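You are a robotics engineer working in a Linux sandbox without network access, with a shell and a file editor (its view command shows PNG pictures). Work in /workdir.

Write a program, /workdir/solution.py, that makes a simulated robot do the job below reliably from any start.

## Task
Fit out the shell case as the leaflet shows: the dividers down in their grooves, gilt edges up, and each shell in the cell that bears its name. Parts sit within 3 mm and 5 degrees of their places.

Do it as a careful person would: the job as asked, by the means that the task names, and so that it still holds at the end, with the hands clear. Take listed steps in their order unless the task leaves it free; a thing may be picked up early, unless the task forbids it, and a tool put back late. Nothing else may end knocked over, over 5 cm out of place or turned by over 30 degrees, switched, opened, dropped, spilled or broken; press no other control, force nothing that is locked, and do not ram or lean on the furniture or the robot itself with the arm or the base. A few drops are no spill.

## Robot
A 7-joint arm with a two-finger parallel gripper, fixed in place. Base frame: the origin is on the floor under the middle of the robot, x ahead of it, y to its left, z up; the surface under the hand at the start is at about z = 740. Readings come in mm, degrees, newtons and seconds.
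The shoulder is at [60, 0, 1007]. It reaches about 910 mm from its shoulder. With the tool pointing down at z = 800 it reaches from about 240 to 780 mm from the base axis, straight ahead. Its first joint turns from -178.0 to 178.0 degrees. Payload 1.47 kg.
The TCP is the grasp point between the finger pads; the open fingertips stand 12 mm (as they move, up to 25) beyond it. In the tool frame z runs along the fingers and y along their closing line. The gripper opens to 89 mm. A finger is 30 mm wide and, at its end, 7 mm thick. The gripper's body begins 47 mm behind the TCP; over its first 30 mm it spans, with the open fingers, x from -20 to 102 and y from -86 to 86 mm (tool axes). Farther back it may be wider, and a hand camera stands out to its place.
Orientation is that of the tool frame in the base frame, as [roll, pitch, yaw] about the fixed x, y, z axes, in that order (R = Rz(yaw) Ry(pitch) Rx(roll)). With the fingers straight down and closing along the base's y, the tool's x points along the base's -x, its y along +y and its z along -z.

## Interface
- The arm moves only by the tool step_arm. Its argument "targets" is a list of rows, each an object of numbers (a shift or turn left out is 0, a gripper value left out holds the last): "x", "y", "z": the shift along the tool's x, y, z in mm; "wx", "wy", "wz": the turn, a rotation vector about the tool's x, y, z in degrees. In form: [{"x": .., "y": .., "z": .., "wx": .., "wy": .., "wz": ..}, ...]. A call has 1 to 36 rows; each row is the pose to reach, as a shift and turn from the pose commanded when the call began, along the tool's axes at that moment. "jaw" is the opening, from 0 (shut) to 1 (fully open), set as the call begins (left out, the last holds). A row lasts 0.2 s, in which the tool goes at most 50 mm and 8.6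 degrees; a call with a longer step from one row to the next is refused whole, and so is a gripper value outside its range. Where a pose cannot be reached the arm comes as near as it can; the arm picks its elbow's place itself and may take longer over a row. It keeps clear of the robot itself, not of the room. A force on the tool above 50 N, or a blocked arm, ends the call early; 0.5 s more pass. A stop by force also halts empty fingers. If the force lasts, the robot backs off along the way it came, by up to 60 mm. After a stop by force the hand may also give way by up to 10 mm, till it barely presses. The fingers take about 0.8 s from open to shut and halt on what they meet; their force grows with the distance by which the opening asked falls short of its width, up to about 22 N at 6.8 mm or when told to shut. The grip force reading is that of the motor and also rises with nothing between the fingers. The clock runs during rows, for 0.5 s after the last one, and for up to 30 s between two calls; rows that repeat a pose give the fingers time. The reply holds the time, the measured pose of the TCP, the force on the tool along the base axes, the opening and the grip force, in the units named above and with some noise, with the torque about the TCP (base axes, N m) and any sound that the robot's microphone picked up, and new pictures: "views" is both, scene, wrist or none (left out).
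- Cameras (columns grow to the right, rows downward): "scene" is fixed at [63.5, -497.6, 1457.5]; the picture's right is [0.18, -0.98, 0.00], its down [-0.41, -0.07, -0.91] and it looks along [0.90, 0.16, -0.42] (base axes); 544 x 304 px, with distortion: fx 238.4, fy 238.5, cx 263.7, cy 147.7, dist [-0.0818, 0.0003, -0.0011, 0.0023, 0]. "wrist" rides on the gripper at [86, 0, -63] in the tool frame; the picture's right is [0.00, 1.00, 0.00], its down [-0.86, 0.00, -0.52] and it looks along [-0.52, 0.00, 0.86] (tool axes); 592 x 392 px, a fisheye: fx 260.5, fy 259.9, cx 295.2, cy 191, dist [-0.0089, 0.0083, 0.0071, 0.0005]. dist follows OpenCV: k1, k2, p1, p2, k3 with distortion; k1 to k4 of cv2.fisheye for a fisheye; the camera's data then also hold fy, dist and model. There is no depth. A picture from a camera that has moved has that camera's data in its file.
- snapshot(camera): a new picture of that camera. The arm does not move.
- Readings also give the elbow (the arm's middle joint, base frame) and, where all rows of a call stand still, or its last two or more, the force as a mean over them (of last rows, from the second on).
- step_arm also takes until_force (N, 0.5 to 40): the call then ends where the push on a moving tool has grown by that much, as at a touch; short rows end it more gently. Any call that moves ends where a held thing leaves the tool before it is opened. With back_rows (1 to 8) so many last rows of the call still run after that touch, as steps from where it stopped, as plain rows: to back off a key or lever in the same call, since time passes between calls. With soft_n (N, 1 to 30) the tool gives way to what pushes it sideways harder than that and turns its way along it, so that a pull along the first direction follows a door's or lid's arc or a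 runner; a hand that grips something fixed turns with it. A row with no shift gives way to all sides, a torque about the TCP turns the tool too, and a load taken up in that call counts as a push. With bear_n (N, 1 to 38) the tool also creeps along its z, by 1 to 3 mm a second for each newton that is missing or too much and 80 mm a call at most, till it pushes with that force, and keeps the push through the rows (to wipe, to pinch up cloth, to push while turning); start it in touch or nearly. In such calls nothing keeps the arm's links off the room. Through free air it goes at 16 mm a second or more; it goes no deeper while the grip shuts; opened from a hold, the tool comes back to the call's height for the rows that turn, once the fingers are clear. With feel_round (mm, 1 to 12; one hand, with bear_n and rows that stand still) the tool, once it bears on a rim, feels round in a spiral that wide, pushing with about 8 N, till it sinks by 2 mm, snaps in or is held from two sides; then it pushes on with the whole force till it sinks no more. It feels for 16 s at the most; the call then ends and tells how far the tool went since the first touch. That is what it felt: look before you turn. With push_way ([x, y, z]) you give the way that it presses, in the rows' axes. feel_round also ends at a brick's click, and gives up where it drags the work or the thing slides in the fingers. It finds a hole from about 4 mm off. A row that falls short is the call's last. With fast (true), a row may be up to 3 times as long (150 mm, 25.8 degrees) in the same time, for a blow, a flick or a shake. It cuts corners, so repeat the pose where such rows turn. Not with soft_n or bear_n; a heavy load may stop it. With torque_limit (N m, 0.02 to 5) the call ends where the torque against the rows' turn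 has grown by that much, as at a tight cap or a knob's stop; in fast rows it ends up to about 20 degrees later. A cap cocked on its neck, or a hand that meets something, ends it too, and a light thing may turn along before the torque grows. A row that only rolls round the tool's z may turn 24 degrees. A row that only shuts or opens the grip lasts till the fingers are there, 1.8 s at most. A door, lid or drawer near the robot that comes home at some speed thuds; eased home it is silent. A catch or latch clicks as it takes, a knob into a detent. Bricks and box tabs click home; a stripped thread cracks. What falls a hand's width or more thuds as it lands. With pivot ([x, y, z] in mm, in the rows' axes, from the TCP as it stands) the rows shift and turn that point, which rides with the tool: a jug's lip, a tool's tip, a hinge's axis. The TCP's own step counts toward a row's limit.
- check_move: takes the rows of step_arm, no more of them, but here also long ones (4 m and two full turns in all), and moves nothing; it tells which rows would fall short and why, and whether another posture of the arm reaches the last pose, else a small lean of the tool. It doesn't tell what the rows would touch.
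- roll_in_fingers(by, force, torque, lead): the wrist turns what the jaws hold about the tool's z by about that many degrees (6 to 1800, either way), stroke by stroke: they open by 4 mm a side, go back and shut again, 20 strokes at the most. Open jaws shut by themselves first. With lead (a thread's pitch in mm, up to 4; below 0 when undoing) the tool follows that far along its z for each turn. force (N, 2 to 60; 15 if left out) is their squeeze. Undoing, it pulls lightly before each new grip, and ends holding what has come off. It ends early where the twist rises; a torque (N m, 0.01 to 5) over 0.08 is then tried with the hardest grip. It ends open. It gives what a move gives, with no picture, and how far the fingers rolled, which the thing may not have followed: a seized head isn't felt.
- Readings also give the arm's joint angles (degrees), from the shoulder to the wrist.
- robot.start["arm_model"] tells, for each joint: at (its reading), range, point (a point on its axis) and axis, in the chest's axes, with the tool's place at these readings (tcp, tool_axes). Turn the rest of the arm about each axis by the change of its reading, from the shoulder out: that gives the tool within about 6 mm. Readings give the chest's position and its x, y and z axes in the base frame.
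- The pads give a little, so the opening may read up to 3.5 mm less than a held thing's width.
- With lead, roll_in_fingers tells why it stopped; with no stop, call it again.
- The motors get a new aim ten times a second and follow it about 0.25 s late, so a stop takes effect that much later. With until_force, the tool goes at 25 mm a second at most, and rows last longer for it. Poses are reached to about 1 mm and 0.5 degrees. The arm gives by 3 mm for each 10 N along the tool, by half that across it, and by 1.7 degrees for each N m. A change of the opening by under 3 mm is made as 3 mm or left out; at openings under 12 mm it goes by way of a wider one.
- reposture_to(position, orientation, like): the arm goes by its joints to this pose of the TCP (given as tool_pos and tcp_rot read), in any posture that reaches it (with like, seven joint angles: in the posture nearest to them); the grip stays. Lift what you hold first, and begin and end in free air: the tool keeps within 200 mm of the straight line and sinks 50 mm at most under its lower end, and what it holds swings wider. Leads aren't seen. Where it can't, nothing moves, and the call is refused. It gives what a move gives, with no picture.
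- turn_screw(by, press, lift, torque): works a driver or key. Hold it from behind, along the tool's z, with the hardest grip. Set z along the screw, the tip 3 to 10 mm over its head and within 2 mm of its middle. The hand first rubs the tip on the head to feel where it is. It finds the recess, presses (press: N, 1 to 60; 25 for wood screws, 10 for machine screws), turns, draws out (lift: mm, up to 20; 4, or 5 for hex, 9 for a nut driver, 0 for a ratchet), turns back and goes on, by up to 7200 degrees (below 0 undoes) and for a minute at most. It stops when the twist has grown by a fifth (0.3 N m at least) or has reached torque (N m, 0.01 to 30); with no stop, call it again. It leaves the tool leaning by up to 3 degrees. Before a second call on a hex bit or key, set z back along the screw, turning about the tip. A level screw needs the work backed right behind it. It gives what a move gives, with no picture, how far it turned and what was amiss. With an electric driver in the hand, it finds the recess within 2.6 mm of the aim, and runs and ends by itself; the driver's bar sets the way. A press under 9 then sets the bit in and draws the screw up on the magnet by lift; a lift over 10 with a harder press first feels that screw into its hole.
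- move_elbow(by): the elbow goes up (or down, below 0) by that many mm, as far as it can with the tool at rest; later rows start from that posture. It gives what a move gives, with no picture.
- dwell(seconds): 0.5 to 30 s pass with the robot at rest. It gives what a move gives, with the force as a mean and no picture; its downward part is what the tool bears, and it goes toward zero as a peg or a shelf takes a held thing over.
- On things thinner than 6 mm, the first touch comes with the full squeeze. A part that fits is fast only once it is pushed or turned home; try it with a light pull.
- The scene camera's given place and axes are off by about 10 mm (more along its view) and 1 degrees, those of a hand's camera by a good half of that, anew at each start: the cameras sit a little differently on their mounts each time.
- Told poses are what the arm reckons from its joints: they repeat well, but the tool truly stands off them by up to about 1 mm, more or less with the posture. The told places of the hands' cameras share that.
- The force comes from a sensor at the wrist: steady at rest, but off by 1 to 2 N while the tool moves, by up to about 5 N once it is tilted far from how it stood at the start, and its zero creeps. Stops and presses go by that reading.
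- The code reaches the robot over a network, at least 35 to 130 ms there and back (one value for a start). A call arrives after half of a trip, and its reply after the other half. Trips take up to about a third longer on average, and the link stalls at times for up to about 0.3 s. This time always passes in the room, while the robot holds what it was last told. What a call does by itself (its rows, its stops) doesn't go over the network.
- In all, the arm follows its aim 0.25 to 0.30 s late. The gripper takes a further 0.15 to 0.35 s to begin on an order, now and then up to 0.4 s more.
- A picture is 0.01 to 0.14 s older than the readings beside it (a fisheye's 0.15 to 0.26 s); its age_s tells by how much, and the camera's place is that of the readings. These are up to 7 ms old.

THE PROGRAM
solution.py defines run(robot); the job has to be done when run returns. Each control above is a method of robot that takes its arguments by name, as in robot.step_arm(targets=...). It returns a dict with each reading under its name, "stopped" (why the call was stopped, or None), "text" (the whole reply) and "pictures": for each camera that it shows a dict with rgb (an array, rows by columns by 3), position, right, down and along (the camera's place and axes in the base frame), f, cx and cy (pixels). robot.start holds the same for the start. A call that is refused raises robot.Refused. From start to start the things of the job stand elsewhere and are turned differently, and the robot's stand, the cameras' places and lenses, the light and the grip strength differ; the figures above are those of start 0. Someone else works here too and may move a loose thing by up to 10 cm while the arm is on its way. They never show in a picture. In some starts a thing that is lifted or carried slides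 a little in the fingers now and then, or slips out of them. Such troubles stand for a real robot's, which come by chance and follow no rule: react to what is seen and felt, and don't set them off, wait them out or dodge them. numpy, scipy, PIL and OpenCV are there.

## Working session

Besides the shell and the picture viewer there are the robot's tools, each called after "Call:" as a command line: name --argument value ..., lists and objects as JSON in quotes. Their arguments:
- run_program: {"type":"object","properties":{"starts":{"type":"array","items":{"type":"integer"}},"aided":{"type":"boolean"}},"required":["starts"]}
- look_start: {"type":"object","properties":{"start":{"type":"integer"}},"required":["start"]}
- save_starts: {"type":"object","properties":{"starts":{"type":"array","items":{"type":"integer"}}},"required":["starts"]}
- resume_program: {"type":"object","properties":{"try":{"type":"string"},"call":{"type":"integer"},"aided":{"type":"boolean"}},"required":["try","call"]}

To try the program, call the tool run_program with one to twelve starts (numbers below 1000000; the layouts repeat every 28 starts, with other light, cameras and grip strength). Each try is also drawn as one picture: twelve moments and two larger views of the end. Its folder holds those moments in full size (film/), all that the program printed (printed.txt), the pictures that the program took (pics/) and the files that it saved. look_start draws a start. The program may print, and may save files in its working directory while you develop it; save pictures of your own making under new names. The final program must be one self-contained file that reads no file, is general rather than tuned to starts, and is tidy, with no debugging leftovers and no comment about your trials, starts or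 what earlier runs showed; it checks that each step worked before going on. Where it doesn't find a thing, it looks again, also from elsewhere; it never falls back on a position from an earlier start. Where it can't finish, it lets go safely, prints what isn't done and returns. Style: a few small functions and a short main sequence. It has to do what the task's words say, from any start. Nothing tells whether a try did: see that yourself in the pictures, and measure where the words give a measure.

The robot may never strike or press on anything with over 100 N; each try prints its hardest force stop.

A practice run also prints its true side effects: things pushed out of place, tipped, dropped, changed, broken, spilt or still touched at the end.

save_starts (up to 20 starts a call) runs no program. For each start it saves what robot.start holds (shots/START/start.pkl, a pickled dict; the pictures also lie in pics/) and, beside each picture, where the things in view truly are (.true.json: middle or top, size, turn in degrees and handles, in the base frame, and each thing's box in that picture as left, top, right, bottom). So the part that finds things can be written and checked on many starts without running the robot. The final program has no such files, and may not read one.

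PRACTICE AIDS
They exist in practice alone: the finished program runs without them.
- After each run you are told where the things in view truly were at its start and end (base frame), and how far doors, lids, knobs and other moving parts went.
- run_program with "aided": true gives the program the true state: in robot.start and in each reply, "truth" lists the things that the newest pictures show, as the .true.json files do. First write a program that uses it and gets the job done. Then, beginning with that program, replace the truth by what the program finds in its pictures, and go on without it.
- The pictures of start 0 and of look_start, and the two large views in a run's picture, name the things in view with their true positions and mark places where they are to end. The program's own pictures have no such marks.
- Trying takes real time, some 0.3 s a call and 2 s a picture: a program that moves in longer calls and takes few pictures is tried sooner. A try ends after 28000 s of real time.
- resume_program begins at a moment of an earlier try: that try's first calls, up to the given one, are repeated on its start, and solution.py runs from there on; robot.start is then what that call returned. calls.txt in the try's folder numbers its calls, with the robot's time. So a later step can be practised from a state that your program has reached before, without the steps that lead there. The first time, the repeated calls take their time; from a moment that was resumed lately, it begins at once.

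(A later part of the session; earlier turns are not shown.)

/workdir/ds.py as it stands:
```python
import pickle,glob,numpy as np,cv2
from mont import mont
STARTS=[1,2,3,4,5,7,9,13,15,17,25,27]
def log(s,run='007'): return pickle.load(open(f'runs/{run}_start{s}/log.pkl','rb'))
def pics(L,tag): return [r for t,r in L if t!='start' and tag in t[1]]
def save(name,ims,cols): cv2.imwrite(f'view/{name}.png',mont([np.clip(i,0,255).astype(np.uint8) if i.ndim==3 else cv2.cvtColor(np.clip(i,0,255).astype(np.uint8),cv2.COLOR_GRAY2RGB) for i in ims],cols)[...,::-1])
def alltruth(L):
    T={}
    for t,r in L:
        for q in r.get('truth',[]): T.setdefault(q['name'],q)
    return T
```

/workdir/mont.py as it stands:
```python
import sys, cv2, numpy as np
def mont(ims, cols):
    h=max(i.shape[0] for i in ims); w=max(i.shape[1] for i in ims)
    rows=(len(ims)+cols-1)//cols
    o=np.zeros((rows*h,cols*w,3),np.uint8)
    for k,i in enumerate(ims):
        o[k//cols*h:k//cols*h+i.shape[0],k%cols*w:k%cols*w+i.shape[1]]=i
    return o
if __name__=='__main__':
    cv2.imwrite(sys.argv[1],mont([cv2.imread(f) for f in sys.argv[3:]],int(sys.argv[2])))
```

```bash
cd /workdir && cat src/f_shellmove.py src/x_main.py src/dev.py lib.py; ls; ls runs
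```

```text
# ---------------------------------------------------------------- moving the shells

LAY = -4.0
PLAY = 4.0


def shell_place(case, shell, lay=LAY):
    """Where the leaflet shows the shell: in the middle of its cell, a little below the name."""
    middle = (shell.outline.min(axis=0) + shell.outline.max(axis=0)) / 2
    return compose(case, pose_of(shell.cell[0] - middle[0], shell.cell[1] + lay, FLOOR - RIM))


class Grip:
    """A hold on a shell: the tool's pose in the shell's frame, with the tips on the ground.

    A slender shell that is taken askew turns square to the fingers as they close.
    """

    def __init__(self, shell, turn, pitch):
        square = pose_of(0, 0, 0, 180 * round(turn / 180) if shell.slender else turn)
        spots = to_local(square, shell.outline)
        right, left = spots[spots[:, 1].argmin()], spots[spots[:, 1].argmax()]
        spread, (ahead, aside, _) = abs(left[0] - right[0]), (left + right) / 2
        behind = min(shell.level / np.tan(np.radians(2 * pitch + 0.01)), 15)
        slack = max(min(behind - 8 - spread / 2, abs(ahead)), 0)
        middle = moved(square, ahead - slack * np.sign(ahead), aside, turn=turn - square[3])
        spots = to_local(middle, shell.outline)
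        self.skew, self.width = abs(turn - square[3]), left[1] - right[1]
        self.span = 2 * np.abs(spots[np.abs(spots[:, 0]) < 22, 1]).max()
        self.sound = self.skew <= 54 and spread <= 2 * behind + 3
        self.pose = compose(moved(middle, -behind) + pose_of(0, 0, 0, 0, pitch),
                            pose_of(15, 0, tip_length(self.width)))

    def on(self, pose):
        return unwound(compose(pose, self.pose))


def first_clear(start, end, gap, obstacles, margin=0.5):
    """The first pose on the way from start to end at which the hand is clear; or None."""
    poses = np.linspace(start, end, int(2 * np.linalg.norm((end - start)[:3])) + 2)
    return next((pose for pose in poses if clearance(pose, gap, obstacles) > margin), None)


def surroundings(bench, shell):
    """Everything that the hand has to keep off while it handles this shell."""
    others = [box(pose, *np.abs(other.outline[:, :2]).max(axis=0) + 1, other.height)
              for other, pose in bench.shells.items()
              if other is not shell and not in_case(bench.case, pose[:3])]
    return walls(bench.case) + others + [box(bench.rack_middle, 90, 100, 15)]


def opening(bench, shell, pose, grip):
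    """How wide the fingers can be as they come down for this grip; None if they cannot come."""
    tool, obstacles = grip.on(pose), surroundings(bench, shell)
    if all(bench.allows(tool + up * UP, grip.span + 10) for up in (0, 50)):
        for room in (10, 7, 4):
            if all(clearance(tool + up * UP, grip.span + room, obstacles) > room / 5 - 0.7
                   for up in (0, 15, 30)):
                return grip.span + room
    return None


def entry(bench, shell, grip):
    """The lowest tool pose in the shell's cell at which the fingers can let go; or None."""
    tool = grip.on(shell_place(bench.case, shell, -1 if shell.slender else -2.5))
    tool = first_clear(tool, tool + (23 if shell.wide else 0) * UP, grip.width + PLAY,
                       walls(bench.case), 0.3)
    if tool is not None and all(bench.allows(tool + up * UP, grip.width) for up in (0, 40)):
        return tool
    return None


def direct_grip(bench, shell, pose):
    """A grip that takes the shell from this pose straight to its place; or None."""
    turns = (0, 180) if shell.slender else (90, 270)
    for pitch in (0, 10, 20):
        grips = [Grip(shell, turn, pitch) for turn in turns]
        grips = [grip for grip in grips if grip.sound and opening(bench, shell, pose, grip)
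                 and entry(bench, shell, grip) is not None]
        if grips:
            return min(grips, key=lambda grip: abs(wrap(grip.on(pose)[3] - azimuth(pose))))
    return None


def spare_grips(bench, shell, pose):
    """All grips that can take the shell from this pose, the surest first."""
    grips = [(pitch, Grip(shell, turn, pitch))
             for turn in range(0, 360, 18) for pitch in range(0, 51, 10)]
    grips.sort(key=lambda item: item[0] + 1.5 * item[1].skew)
    return (grip for _, grip in grips if grip.sound and opening(bench, shell, pose, grip))


def take_shell(bench, shell, pose, grip):
    """Feel for the ground on both sides of the shell, grip it and lift it over the case's rim."""
    arm, tool, gap = bench.arm, grip.on(pose), opening(bench, shell, pose, grip)
    shorter = (tip_length(grip.width) - tip_length(gap)) * np.cos(np.radians(tool[4]))
    arm.open_to(gap)
    bench.travel(tool + 35 * UP, RIM + 40)
    ground = arm.feel_down(tool - shorter * UP, 3)
    if ground > 2:
        raise Trouble(f"the fingers came down on something by the {shell.name}")
    arm.go(tool + (ground + shell.hover) * UP)
    close_on(bench, grip.width - 9, f"the {shell.name}")
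    dbg('  took', shell.name, 'turn', grip.pose[3], 'pitch', round(grip.pose[4]), 'w', round(grip.width, 1), 'open', round(gap, 1), 'gap', arm.gap, 'ground', round(ground, 1), arm.reply['force'])
    arm.go(tool + 48 * UP, 10)
    if not arm.holding:
        raise Trouble(f"the {shell.name} slipped out")


def lay_in_cell(bench, shell, grip):
    """Lay the held shell in its place, or let it go as low over it as the fingers fit."""
    arm = bench.arm
    for _ in range(3):
        tool = entry(bench, shell, grip)
        if tool is None:
            break
        bench.travel(grip.on(shell_place(bench.case, shell)) + 42 * UP, 0)
        before = bench.case
        if not sees_case(bench, arm.look()):
            find_case(bench)
            continue
        tool, place = entry(bench, shell, grip), grip.on(shell_place(bench.case, shell))
        if tool is None:
            break
        bench.shells[shell] = shell_place(bench.case, shell)
        arm.go(np.r_[tool[:2], place[2] + 36, tool[3:]])
        height = arm.feel_down(tool, 0 if shell.wide else 3)
        dbg('  laid', 'case', (bench.case - before)[[0, 1, 3]], 'drop', round(tool[2] - place[2], 1), 'met', round(height, 1), arm.reply['force'], arm.gap)
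        if height > 5:
            raise Trouble(f"the {shell.name} does not go into its cell")
        tool = tool + height * UP
        place = np.r_[place[:2], tool[2:]]
        if not shell.wide:
            holding, leaving = (first_clear(place, tool, arm.gap + play, walls(bench.case), 0.2)
                                for play in (0, PLAY))
            arm.go(tool if holding is None else holding)
            tool = tool if leaving is None else leaving
        arm.open_to(arm.gap + PLAY, tool)
        return withdraw(arm)
    raise Trouble(f"the cell of the {shell.name} is out of reach")


def free_spots(bench, shell, view):
    """Bare places on the table, well within reach, the nearest to the shell first."""
    spots = [pose_of(*(SHOULDER[:2] + out * heading(way)), TABLE)
             for out in range(360, 601, 40) for way in range(-40, 41, 5)]
    taken = [pose for other, pose in bench.shells.items() if other is not shell]
    for spot in sorted(spots, key=lambda spot: distance(spot, bench.shells[shell])):
        around = grid(spot, 45, 45, 5)
        if (all(distance(spot, pose) > 80 for pose in taken) and not in_case(bench.case, spot[:3], 70)
                and np.mean(CLOTH(view.colours(around)) * view.sees(around) > 0.3) > 0.97):
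            yield spot


def restage(bench, shell, pose):
    """Lay the shell on a bare place, turned so that it can be taken straight to its cell."""
    arm, yaw = bench.arm, bench.case[3]
    view = bench.look_down(pose_of(*(SHOULDER[:2] + 480 * heading(azimuth(pose))), 0), 280)
    spots = list(itertools.islice(free_spots(bench, shell, view), 5))
    for grip in spare_grips(bench, shell, pose):
        for spot, turn in itertools.product(spots, sorted(range(-180, 180, 30), key=abs)):
            goal = moved(spot, turn=pose[3] + turn)
            square = moved(goal, turn=wrap(grip.pose[3], 180) * shell.slender)
            if opening(bench, shell, goal, grip) and all(
                    direct_grip(bench, shell, moved(square, turn=t)) for t in (-25, 0, 25)):
                take_shell(bench, shell, pose, grip)
                bench.travel(grip.on(goal) + 48 * UP, 0)
                bench.shells[shell] = goal
                arm.feel_down(grip.on(goal), 3)
                arm.open_to(arm.gap + 8)
                return withdraw(arm)
    raise Trouble(f"there is no way to take hold of the {shell.name}")


def nudge_shell(bench, shell, pose):
    """Lay the fingertips lightly on the shell's back, and draw it to its place."""
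    arm, gap = bench.arm, 16
    for pitch, turn in itertools.product((0, 5, 10, 15), (90, 270, 0, 180)):
        touch = compose(pose_of(0, 0, shell.height - 2, turn, pitch), tip_length(gap) * UP)
        start = unwound(compose(pose, touch))
        end = compose(shell_place(bench.case, shell, -3.5), touch)
        end[3] = start[3] + np.clip(1.25 * wrap(end[3] - start[3]), -30, 30)
        if all(bench.allows(p, gap) and clearance(p, gap, walls(bench.case)) > 1 for p in (start, end)):
            arm.open_to(gap)
            bench.travel(start + 25 * UP, RIM + 40)
            down = (arm.feel_down(start, 6, 2.5) - 1.2) * UP
            arm.go(start + down)
            f = arm.reply['force']
            for pose in np.linspace(start, end, 2)[1:]:
                arm.follow(np.linspace(start, end, 9)[1:] + down)
            dbg('  nudge', round(down[2], 1), f, arm.reply['force'])
            return withdraw(arm)
    raise Trouble(f"the {shell.name} cannot be reached in its cell")


def survey(bench, shells):
    """Look over the table from all stations, and note where each of the shells shows best."""
    views = [bench.look_from(pose) for pose in STATIONS]
    for shell in shells:
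        spot = best_of(spot_shell(view, shell, lambda points: ~in_case(bench.case, points))
                       for view in views)[1]
        bench.shells[shell] = pose_of(*spot[:2], TABLE)


def locate_shell(bench, shell):
    """Measure the shell where it was last seen; if it is not there, look for it all over."""
    bench.arm.open_to(FULL_GAP)
    for attempt in range(3):
        near = bench.shells[shell]
        view = bench.look_down(near, 170)
        if in_case(bench.case, near[:3], 60) and not sees_case(bench, view):
            dbg('  case unseen')
            before, _ = bench.case, find_case(bench)
            if in_case(before, near[:3]):
                near = compose(bench.case, compose(inverse(before), near))
            view = bench.look_down(near, 170)
        score, share, pose = measure_shell(view, shell, near)
        dbg(' see', shell.name, round(score, 2), round(share, 2), pose[:4])
        if score > 0.2 and share > 0.6:
            bench.shells[shell] = pose
            return pose
        survey(bench, [shell])
    raise Trouble(f"the {shell.name} is not to be seen")


def place_shell(bench, shell):
    """Move the shell until it is seen in its place. True if it was there already."""
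    for moves in range(7):
        pose = locate_shell(bench, shell)
        off = compose(inverse(shell_place(bench.case, shell)), pose)
        inside = in_case(bench.case, pose[:3])
        if inside: dbg('OFF', shell.name, off[:2], round(wrap(off[3]), 1))
        if np.hypot(*off[:2]) < 2 + 0.1 * moves and abs(wrap(off[3])) < 2.7 + 0.3 * moves:
            return moves == 0
        grip = direct_grip(bench, shell, pose)
        if grip:
            take_shell(bench, shell, pose, grip)
            lay_in_cell(bench, shell, grip)
        elif np.hypot(*off[:2]) < 25:
            nudge_shell(bench, shell, pose)
        else:
            dbg(' restage', shell.name)
            restage(bench, shell, pose)
    raise Trouble(f"the {shell.name} does not stay in its place")


# ---------------------------------------------------------------- the job

def attempt(bench, step, *arguments, tries=3):
    """Run a step, anew after any trouble. Gives its result; raises the last trouble."""
    for left in reversed(range(tries)):
        try:
            return step(bench, *arguments)
        except Trouble as trouble:
            dbg('TROUBLE', trouble)
            let_go(bench)
            if not left:
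                raise


def get_bearings(bench):
    views = [bench.look_from(pose) for pose in STATIONS[:2]][::-1]
    bench.leaflet = bench.seek("the leaflet", spot_leaflet, views=views)
    bench.case = bench.seek("the case", spot_case, views=views)
    calibrate(bench)


def run(robot):
    bench = Bench(robot)
    attempt(bench, get_bearings)
    for index in range(len(GROOVES)):
        attempt(bench, fit_divider, index)
    survey(bench, SHELLS)
    for shell in SHELLS:
        try:
            attempt(bench, place_shell, shell, tries=2)
        except Trouble as trouble:
            print("Not done:", trouble)
    bench.arm.open_to(FULL_GAP)
    find_case(bench)

# ---- development hooks
import pickle, traceback
LOG = []
np.set_printoptions(precision=1, suppress=True, linewidth=200)
DBG = open('dbg.txt', 'w')
SPY = []
def dbg(*a): print(SPY[0].n, *a, file=DBG, flush=True)
KNOWN={'stopped','text','t','tool_pos','tcp_rot','force','ft_torque','finger_gap','grip_force','joint angles','elbow','chest position','chest axes','pictures','truth','mean force',"joints allow a turn about the tool's z of",'arm_model'}
class Spy:
    def __init__(s, robot):
        s._r = robot; s.start = robot.start; s.Refused = robot.Refused; s.n = 0; s.out = open('calls_log.txt', 'w')
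        LOG.append(('start', robot.start)); SPY[:] = [s]
    def __getattr__(s, name):
        f = getattr(s._r, name)
        def g(**kw):
            import sys
            fr = sys._getframe(1).f_locals
            r = f(**kw); s.n += 1
            st = [x.name for x in traceback.extract_stack()[:-1] if x.name not in ('follow', 'g', 'go', 'slide', '<genexpr>')]
            st = st[st.index('_run') + 1:] if '_run' in st else st[-3:]
            if 'tool_pos' in r:
                print(s.n, r['t'], '>'.join(st[-3:]), np.round(measured_pose(r), 1).tolist(), 'e', (np.round(compose(measured_pose(r), fr['self'].jaws) - fr['poses'][-1], 1)[:4].tolist() if 'poses' in fr else ''), 'F', r['force'], r['ft_torque'], 'g', r['finger_gap'], r['grip_force'], 'j', [round(j) for j in r['joint angles']], {k: v for k, v in kw.items() if k not in ('targets', 'views')}, (r['stopped'] or '')[:60], [(k[:40], str(v)[:90]) for k, v in r.items() if k not in KNOWN and not k.startswith('stopped')] or '', file=s.out, flush=True)
            if r.get('pictures'): LOG.append(((s.n, st), dict(r, mount=fr['self'].mount.copy(), jaws=fr['self'].jaws.copy())))
            return r
        return g
_run = run
def run(robot):
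    try:
        _run(Spy(robot))
    finally:
        pickle.dump(LOG, open('log.pkl', 'wb'))
import glob
for f in sorted(glob.glob('src/[a-w]_*.py')): exec(compile(open(f).read(),f,'exec'))
from ds import *
np.set_printoptions(precision=2,suppress=True,linewidth=200)
Z=np.zeros(6)
def tpose(r,name,z=None):
    t=[q for q in r['truth'] if name in q['name']][0]
    return pose_of(*t['centre'][:2],t['centre'][2] if z is None else z,t['yaw'])
def V(r,mount): return View(r,measured_pose(r),mount)
def dbg(*a): print(*a)
def RL(run,s):
    L=log(s,run); return {t[0]:(t[1],r) for t,r in L if t!='start'}
def VV(r): return View(r,compose(measured_pose(r),r['jaws']),r['mount'])
def draw(v,pts,col=(255,0,0),im=None,k=2):
    if im is None: im=cv2.resize(np.clip(v.rgb,0,255).astype(np.uint8),None,fx=k,fy=k,interpolation=cv2.INTER_CUBIC)
    for p in v.project(np.array(pts)): cv2.circle(im,(int(round((p[0]+.5)*k-.5)),int(round((p[1]+.5)*k-.5))),1,col,-1)
    return im
__pycache__
avg.pkl
ba0.py
build.sh
cam0.py
ds.py
explib.py
geo0.py
lib.py
mont.py
mount0.pkl
mounts.pkl
pics
plan_test.py
runs
shellviews.pkl
shots
solution.py
src
start0
t.py
t2.py
tr.py
view
002_start1
004_start0
005_start0
006_start0
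007_start1
007_start13
007_start15
007_start17
007_start2
007_start25
007_start27
007_start3
007_start4
007_start5
007_start7
007_start9
008_start1
009_start2
010_start2
011_start1
012_start1
012_start4
012_start5
012_start7
013_start1
013_start4
013_start5
013_start7
```

View /workdir/start0/pics/000_scene.png

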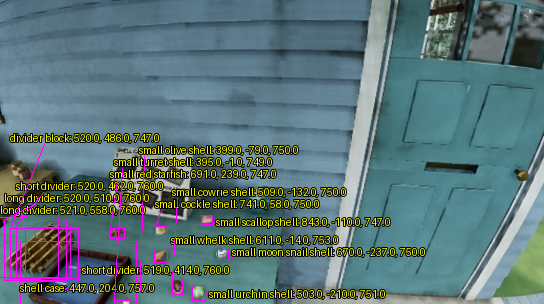

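```bash
cd /workdir; cat ds.py tr.py; cat runs/013_start1/dbg.txt
```

```text
import pickle,glob,numpy as np,cv2
from mont import mont
STARTS=[1,2,3,4,5,7,9,13,15,17,25,27]
def log(s,run='007'): return pickle.load(open(f'runs/{run}_start{s}/log.pkl','rb'))
def pics(L,tag): return [r for t,r in L if t!='start' and tag in t[1]]
def save(name,ims,cols): cv2.imwrite(f'view/{name}.png',mont([np.clip(i,0,255).astype(np.uint8) if i.ndim==3 else cv2.cvtColor(np.clip(i,0,255).astype(np.uint8),cv2.COLOR_GRAY2RGB) for i in ims],cols)[...,::-1])
def alltruth(L):
    T={}
    for t,r in L:
        for q in r.get('truth',[]): T.setdefault(q['name'],q)
    return T
import json,pickle,numpy as np
def truth(s):
    out={}
    for c in ('wrist','scene'):
        for t in json.load(open(f'shots/{s}/pics/000_{c}.true.json'))['things']:
            out[(t['name'],tuple(t['centre']))]=t
    return list(out.values())
if __name__=='__main__':
  sizes={}
  for s in range(28):
    T=truth(s); d=pickle.load(open(f'shots/{s}/start.pkl','rb'))
    print(s,d['tool_pos'],d['tcp_rot'],len(T),[ (t['name'][:13],t['centre'],t['yaw']) for t in T if t['name'] in('shell case','divider block')])
    for t in T: sizes.setdefault(t['name'],set()).add(tuple(t['size'])+tuple(t['foot_top_z']))
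    P=np.array([t['centre'] for t in T if 'small' in t['name']])
    D=np.linalg.norm(P[:,None,:2]-P[None,:,:2],axis=2)+np.eye(len(P))*999
    print('    shells',P.min(0)[:2],P.max(0)[:2],'r',r.min().round(),r.max().round(),'mind',D.min().round())
  for k,v in sizes.items(): print(k,v)
57 held [ 0.6 -0.7 -0.  -0.3 -0.  -0. ] 5.9
61   lower (0, 0) -0.0 [0.3, -0.3, 0.5] [0.06, 0.0, 0.02]
73 pressed -0.2
73 seated [-0.1 -0.1  0.   0.1 -0.   0. ]
100 held [-0.2 -0.4 -0.  -0.2 -0.   0. ] 5.9
104   lower (0, 0) -0.1 [1.3, -0.1, 2.6] [0.06, -0.16, 0.04]
120 pressed -0.3
120 seated [ 0.7 -0.1  0.  -0.1 -0.   0. ]
149 held [-1.5 -0.  -0.  -0.2 -0.   0. ] 5.9
153   lower (0, 0) -0.1 [-1.2, -0.9, 3.2] [0.11, 0.02, 0.09]
165 pressed -0.1
165 seated [-0.   0.1  0.  -0.1 -0.   0. ]
192 held [-1.7  0.3  0.  -0.1 -0.   0. ] 5.9
196   lower (0, 0) -0.2 [-0.8, -0.2, 2.3] [-0.03, 0.04, 0.04]
208 pressed -0.3
208 seated [-0.1 -0.1  0.  -0.1 -0.   0. ]
231  see scallop 0.58 0.97 [ 541.  -252.6  740.   263.7]
238   took scallop turn 90.0 pitch 0 w 54.3 open 64.3 gap 54.3 ground 0.0 [0.2, -1.5, 2.6]
254 TROUBLE the cell of the scallop is out of reach
265  see scallop 0.62 0.97 [ 541.6 -252.9  740.   264.3]
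272   took scallop turn 90.0 pitch 0 w 54.3 open 64.3 gap 54.3 ground 0.2 [-0.4, -1.6, 2.1]
288 TROUBLE the cell of the scallop is out of reach
299  see whelk 0.58 1.0 [715.5 -44.3 740.  400.9]
306   took whelk turn 180.0 pitch 0 w 29.9 open 39.9 gap 27.7 ground 0.2 [0.2, 0.1, 0.1]
312   laid case [-0.1  0.3 -0.1] drop 0.0 met 1.9 [0.0, -0.2, 0.3] 27.7
320  see whelk 0.47 1.0 [560.7  90.1 746.7 171.5]
320 OFF whelk [-0.7  1.2] -0.8
327  see cockle 0.84 1.0 [ 380.3 -158.6  740.   234.4]
334   took cockle turn 90.0 pitch 0 w 43.8 open 53.8 gap 43.1 ground 0.2 [0.6, 0.3, 2.0]
340   laid case [ 0.  -0.3 -0.1] drop 0.0 met -0.4 [0.1, -0.4, -0.1] 42.8
348  see cockle 0.6 0.85 [481.  101.  746.7 542.8]
348 OFF cockle [-1.1  0.4] 10.3
354   nudge -0.7 [0.1, -0.7, 2.2] [0.5, 0.0, 0.6]
360  see cockle 0.57 0.86 [ 481.5  101.1  746.7 1250.6]
360 OFF cockle [-1.3  0.4] -1.9
365  see cowrie 0.38 1.0 [316.3 -20.3 740.   73.7]
372   took cowrie turn 0.0 pitch 0 w 30.5 open 40.5 gap 31.6 ground 0.3 [0.1, -0.3, -0.1]
378   laid case [-0.3  0.7 -0.1] drop 0.0 met 1.8 [-0.3, -0.2, 0.1] 31.6
387  see cowrie 0.31 0.82 [649.1 146.4 746.7 531.3]
387 OFF cowrie [0.1 2.9] -1.1
391 TROUBLE the fingers came down on something by the cowrie
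397  see cowrie 0.28 0.0 [649.  146.4 746.7 891.6]
419  see cowrie 0.37 0.0 [446.3  72.9 740.  341.6]
441  see cowrie 0.33 0.0 [469.3 272.7 740.  536.2]
460 TROUBLE the cowrie is not to be seen
465  see starfish 0.43 0.94 [753.5  53.4 740.  726.6]
472   took starfish turn 270.0 pitch 0 w 49.3 open 59.3 gap 47.6 ground 0.2 [-0.2, 0.6, 1.2]
479   laid case [ 0.5  1.6 -0. ] drop 19.1 met 0.4 [-0.1, -0.3, -0.5] 47.6
486  see starfish 0.34 0.9 [573.5 156.3 746.7 542.1]
486 OFF starfish [-2.  3.] 9.6
493   nudge -3.3 [-0.2, -0.3, 1.7] [0.6, -0.7, 1.8]
499  see starfish 0.31 0.88 [573.  156.4 746.7 901.9]
499 OFF starfish [-1.9  2.8] 9.4
506   nudge -3.0 [-0.4, -0.2, 1.7] [0.3, -0.4, 2.3]
512  see starfish 0.32 0.88 [ 572.8  156.8  746.7 1261.7]
512 OFF starfish [-1.4  2.7] 9.3
519   nudge -3.0 [-0.1, -0.3, 1.8] [0.1, -0.6, 2.3]
525  see starfish 0.31 0.89 [ 572.7  156.6  746.7 1621.6]
525 OFF starfish [-1.2  2.6] 9.2
532   nudge -3.1 [-0.2, 0.0, 1.5] [0.2, -0.5, 2.0]
538  see starfish 0.35 0.89 [ 572.8  156.9  746.7 1981.5]
538 OFF starfish [-1.2  2.5] 9.1
545   nudge -3.0 [0.0, -0.1, 1.4] [0.3, -0.8, 1.3]
551  see starfish 0.29 0.88 [ 572.4  157.   746.7 2341.4]
551 OFF starfish [-1.1  2.4] 8.9
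558   nudge -3.1 [-0.5, -0.1, 1.2] [0.1, -0.9, 1.5]
559 TROUBLE the starfish does not stay in its place
565  see starfish 0.35 0.88 [ 572.4  157.   746.7 3061.5]
565 OFF starfish [-1.   2.3] 9.0
572   nudge -3.1 [-0.3, -0.4, 1.3] [-1.2, -1.1, 2.0]
578  see starfish 0.34 0.89 [ 572.4  157.   746.7 3421.3]
578 OFF starfish [-1.   2.3] 8.8
585   nudge -3.2 [0.0, 0.1, 1.1] [0.6, -0.8, 1.6]
591  see starfish 0.3 0.86 [ 572.8  157.2  746.7 3781.1]
591 OFF starfish [-1.2  2. ] 8.6
598   nudge -2.8 [0.1, -0.2, 1.4] [1.2, -0.9, 1.6]
604  see starfish 0.34 0.88 [ 572.5  157.8  746.7 4141. ]
604 OFF starfish [-1.1  1.9] 8.5
611   nudge -3.2 [0.0, -0.9, 1.2] [0.7, -1.0, 1.5]
617  see starfish 0.35 0.9 [ 572.4  157.7  746.7 4141. ]
617 OFF starfish [-0.9  1.8] 8.5
624   nudge -3.0 [-0.1, -0.5, 1.4] [0.0, -0.6, 2.0]
630  see starfish 0.31 0.89 [ 572.5  157.7  746.7 4500.9]
630 OFF starfish [-0.9  1.7] 8.4
637   nudge -3.1 [-0.2, -0.3, 1.0] [-0.6, -0.6, 1.2]
643  see starfish 0.31 0.89 [ 572.5  158.   746.7 4860.6]
643 OFF starfish [-1.   1.5] 8.2
650   nudge -2.9 [0.0, 0.1, 1.0] [0.1, -0.6, 1.3]
651 TROUBLE the starfish does not stay in its place
657   case unseen
663  see moon snail 0.62 0.99 [637.7 -20.5 740.  514.3]
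670   took moon snail turn 270.0 pitch 0 w 39.8 open 49.8 gap 38.9 ground 0.2 [0.4, -0.1, -0.7]
676   laid case [0.7 2.5 0.1] drop 0.0 met 2.2 [0.7, -0.2, -1.1] 38.9
684  see moon snail 0.5 0.0 [489.  173.7 746.7 531.9]
706  see moon snail 0.14 0.0 [ 576.8 -523.   740.   598. ]
728  see moon snail 0.08 0.0 [436.8 -83.7 740.  574.4]
747 TROUBLE the moon snail is not to be seen
752  see moon snail 0.1 0.0 [436.3 -83.6 740.  663. ]
775  see moon snail 0.22 0.0 [ 801.7 -524.6  740.   339. ]
797  see moon snail 0.16 0.0 [ 542.6 -523.2  740.   767. ]
816 TROUBLE the moon snail is not to be seen
821  see turret 0.56 0.99 [ 642.6 -120.8  740.    61. ]
828   took turret turn 0.0 pitch 0 w 20.5 open 30.5 gap 18.8 ground 0.3 [0.7, 0.3, -0.8]
833   laid case [-0.9  0.1  0. ] drop 0.0 met 14.5 [0.6, 0.4, -0.9] 18.8
833 TROUBLE the turret does not go into its cell
845  see turret 0.01 0.0 [653.1 194.5 746.7 541. ]
867  see turret 0.52 0.99 [ 643.4 -121.3  740.    61.1]
874   took turret turn 0.0 pitch 0 w 20.5 open 30.5 gap 18.8 ground 0.3 [1.3, 0.0, -0.7]
879   laid case [-0.3 -0.1 -0. ] drop 0.0 met 14.1 [0.6, 0.8, -0.8] 18.8
879 TROUBLE the turret does not go into its cell
891  see urchin 0.62 1.0 [320.   70.9 740.  506.8]
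895 TROUBLE the fingers came down on something by the urchin
901 TROUBLE the arm stopped on its way: None
909  see olive 0.57 0.99 [444.9 -80.5 740.  211.8]
909  restage olive
921   took olive turn 54.0 pitch 20 w 22.0 open 59.6 gap 21.3 ground 0.1 [1.1, 0.7, -0.5]
934  see olive 0.55 0.96 [532.2 -76.3 740.  257.2]
941   took olive turn 180.0 pitch 0 w 22.0 open 32.0 gap 20.4 ground 0.3 [1.1, 0.8, -0.9]
952   laid case [-0.1 -0.4 -0. ] drop 0.0 met 2.1 [1.6, 0.6, -0.5] 20.4
960   case unseen
966  see olive 0.43 0.99 [499.3 238.8 746.7 532.6]
966 OFF olive [-1.1  0.3] 0.4
```

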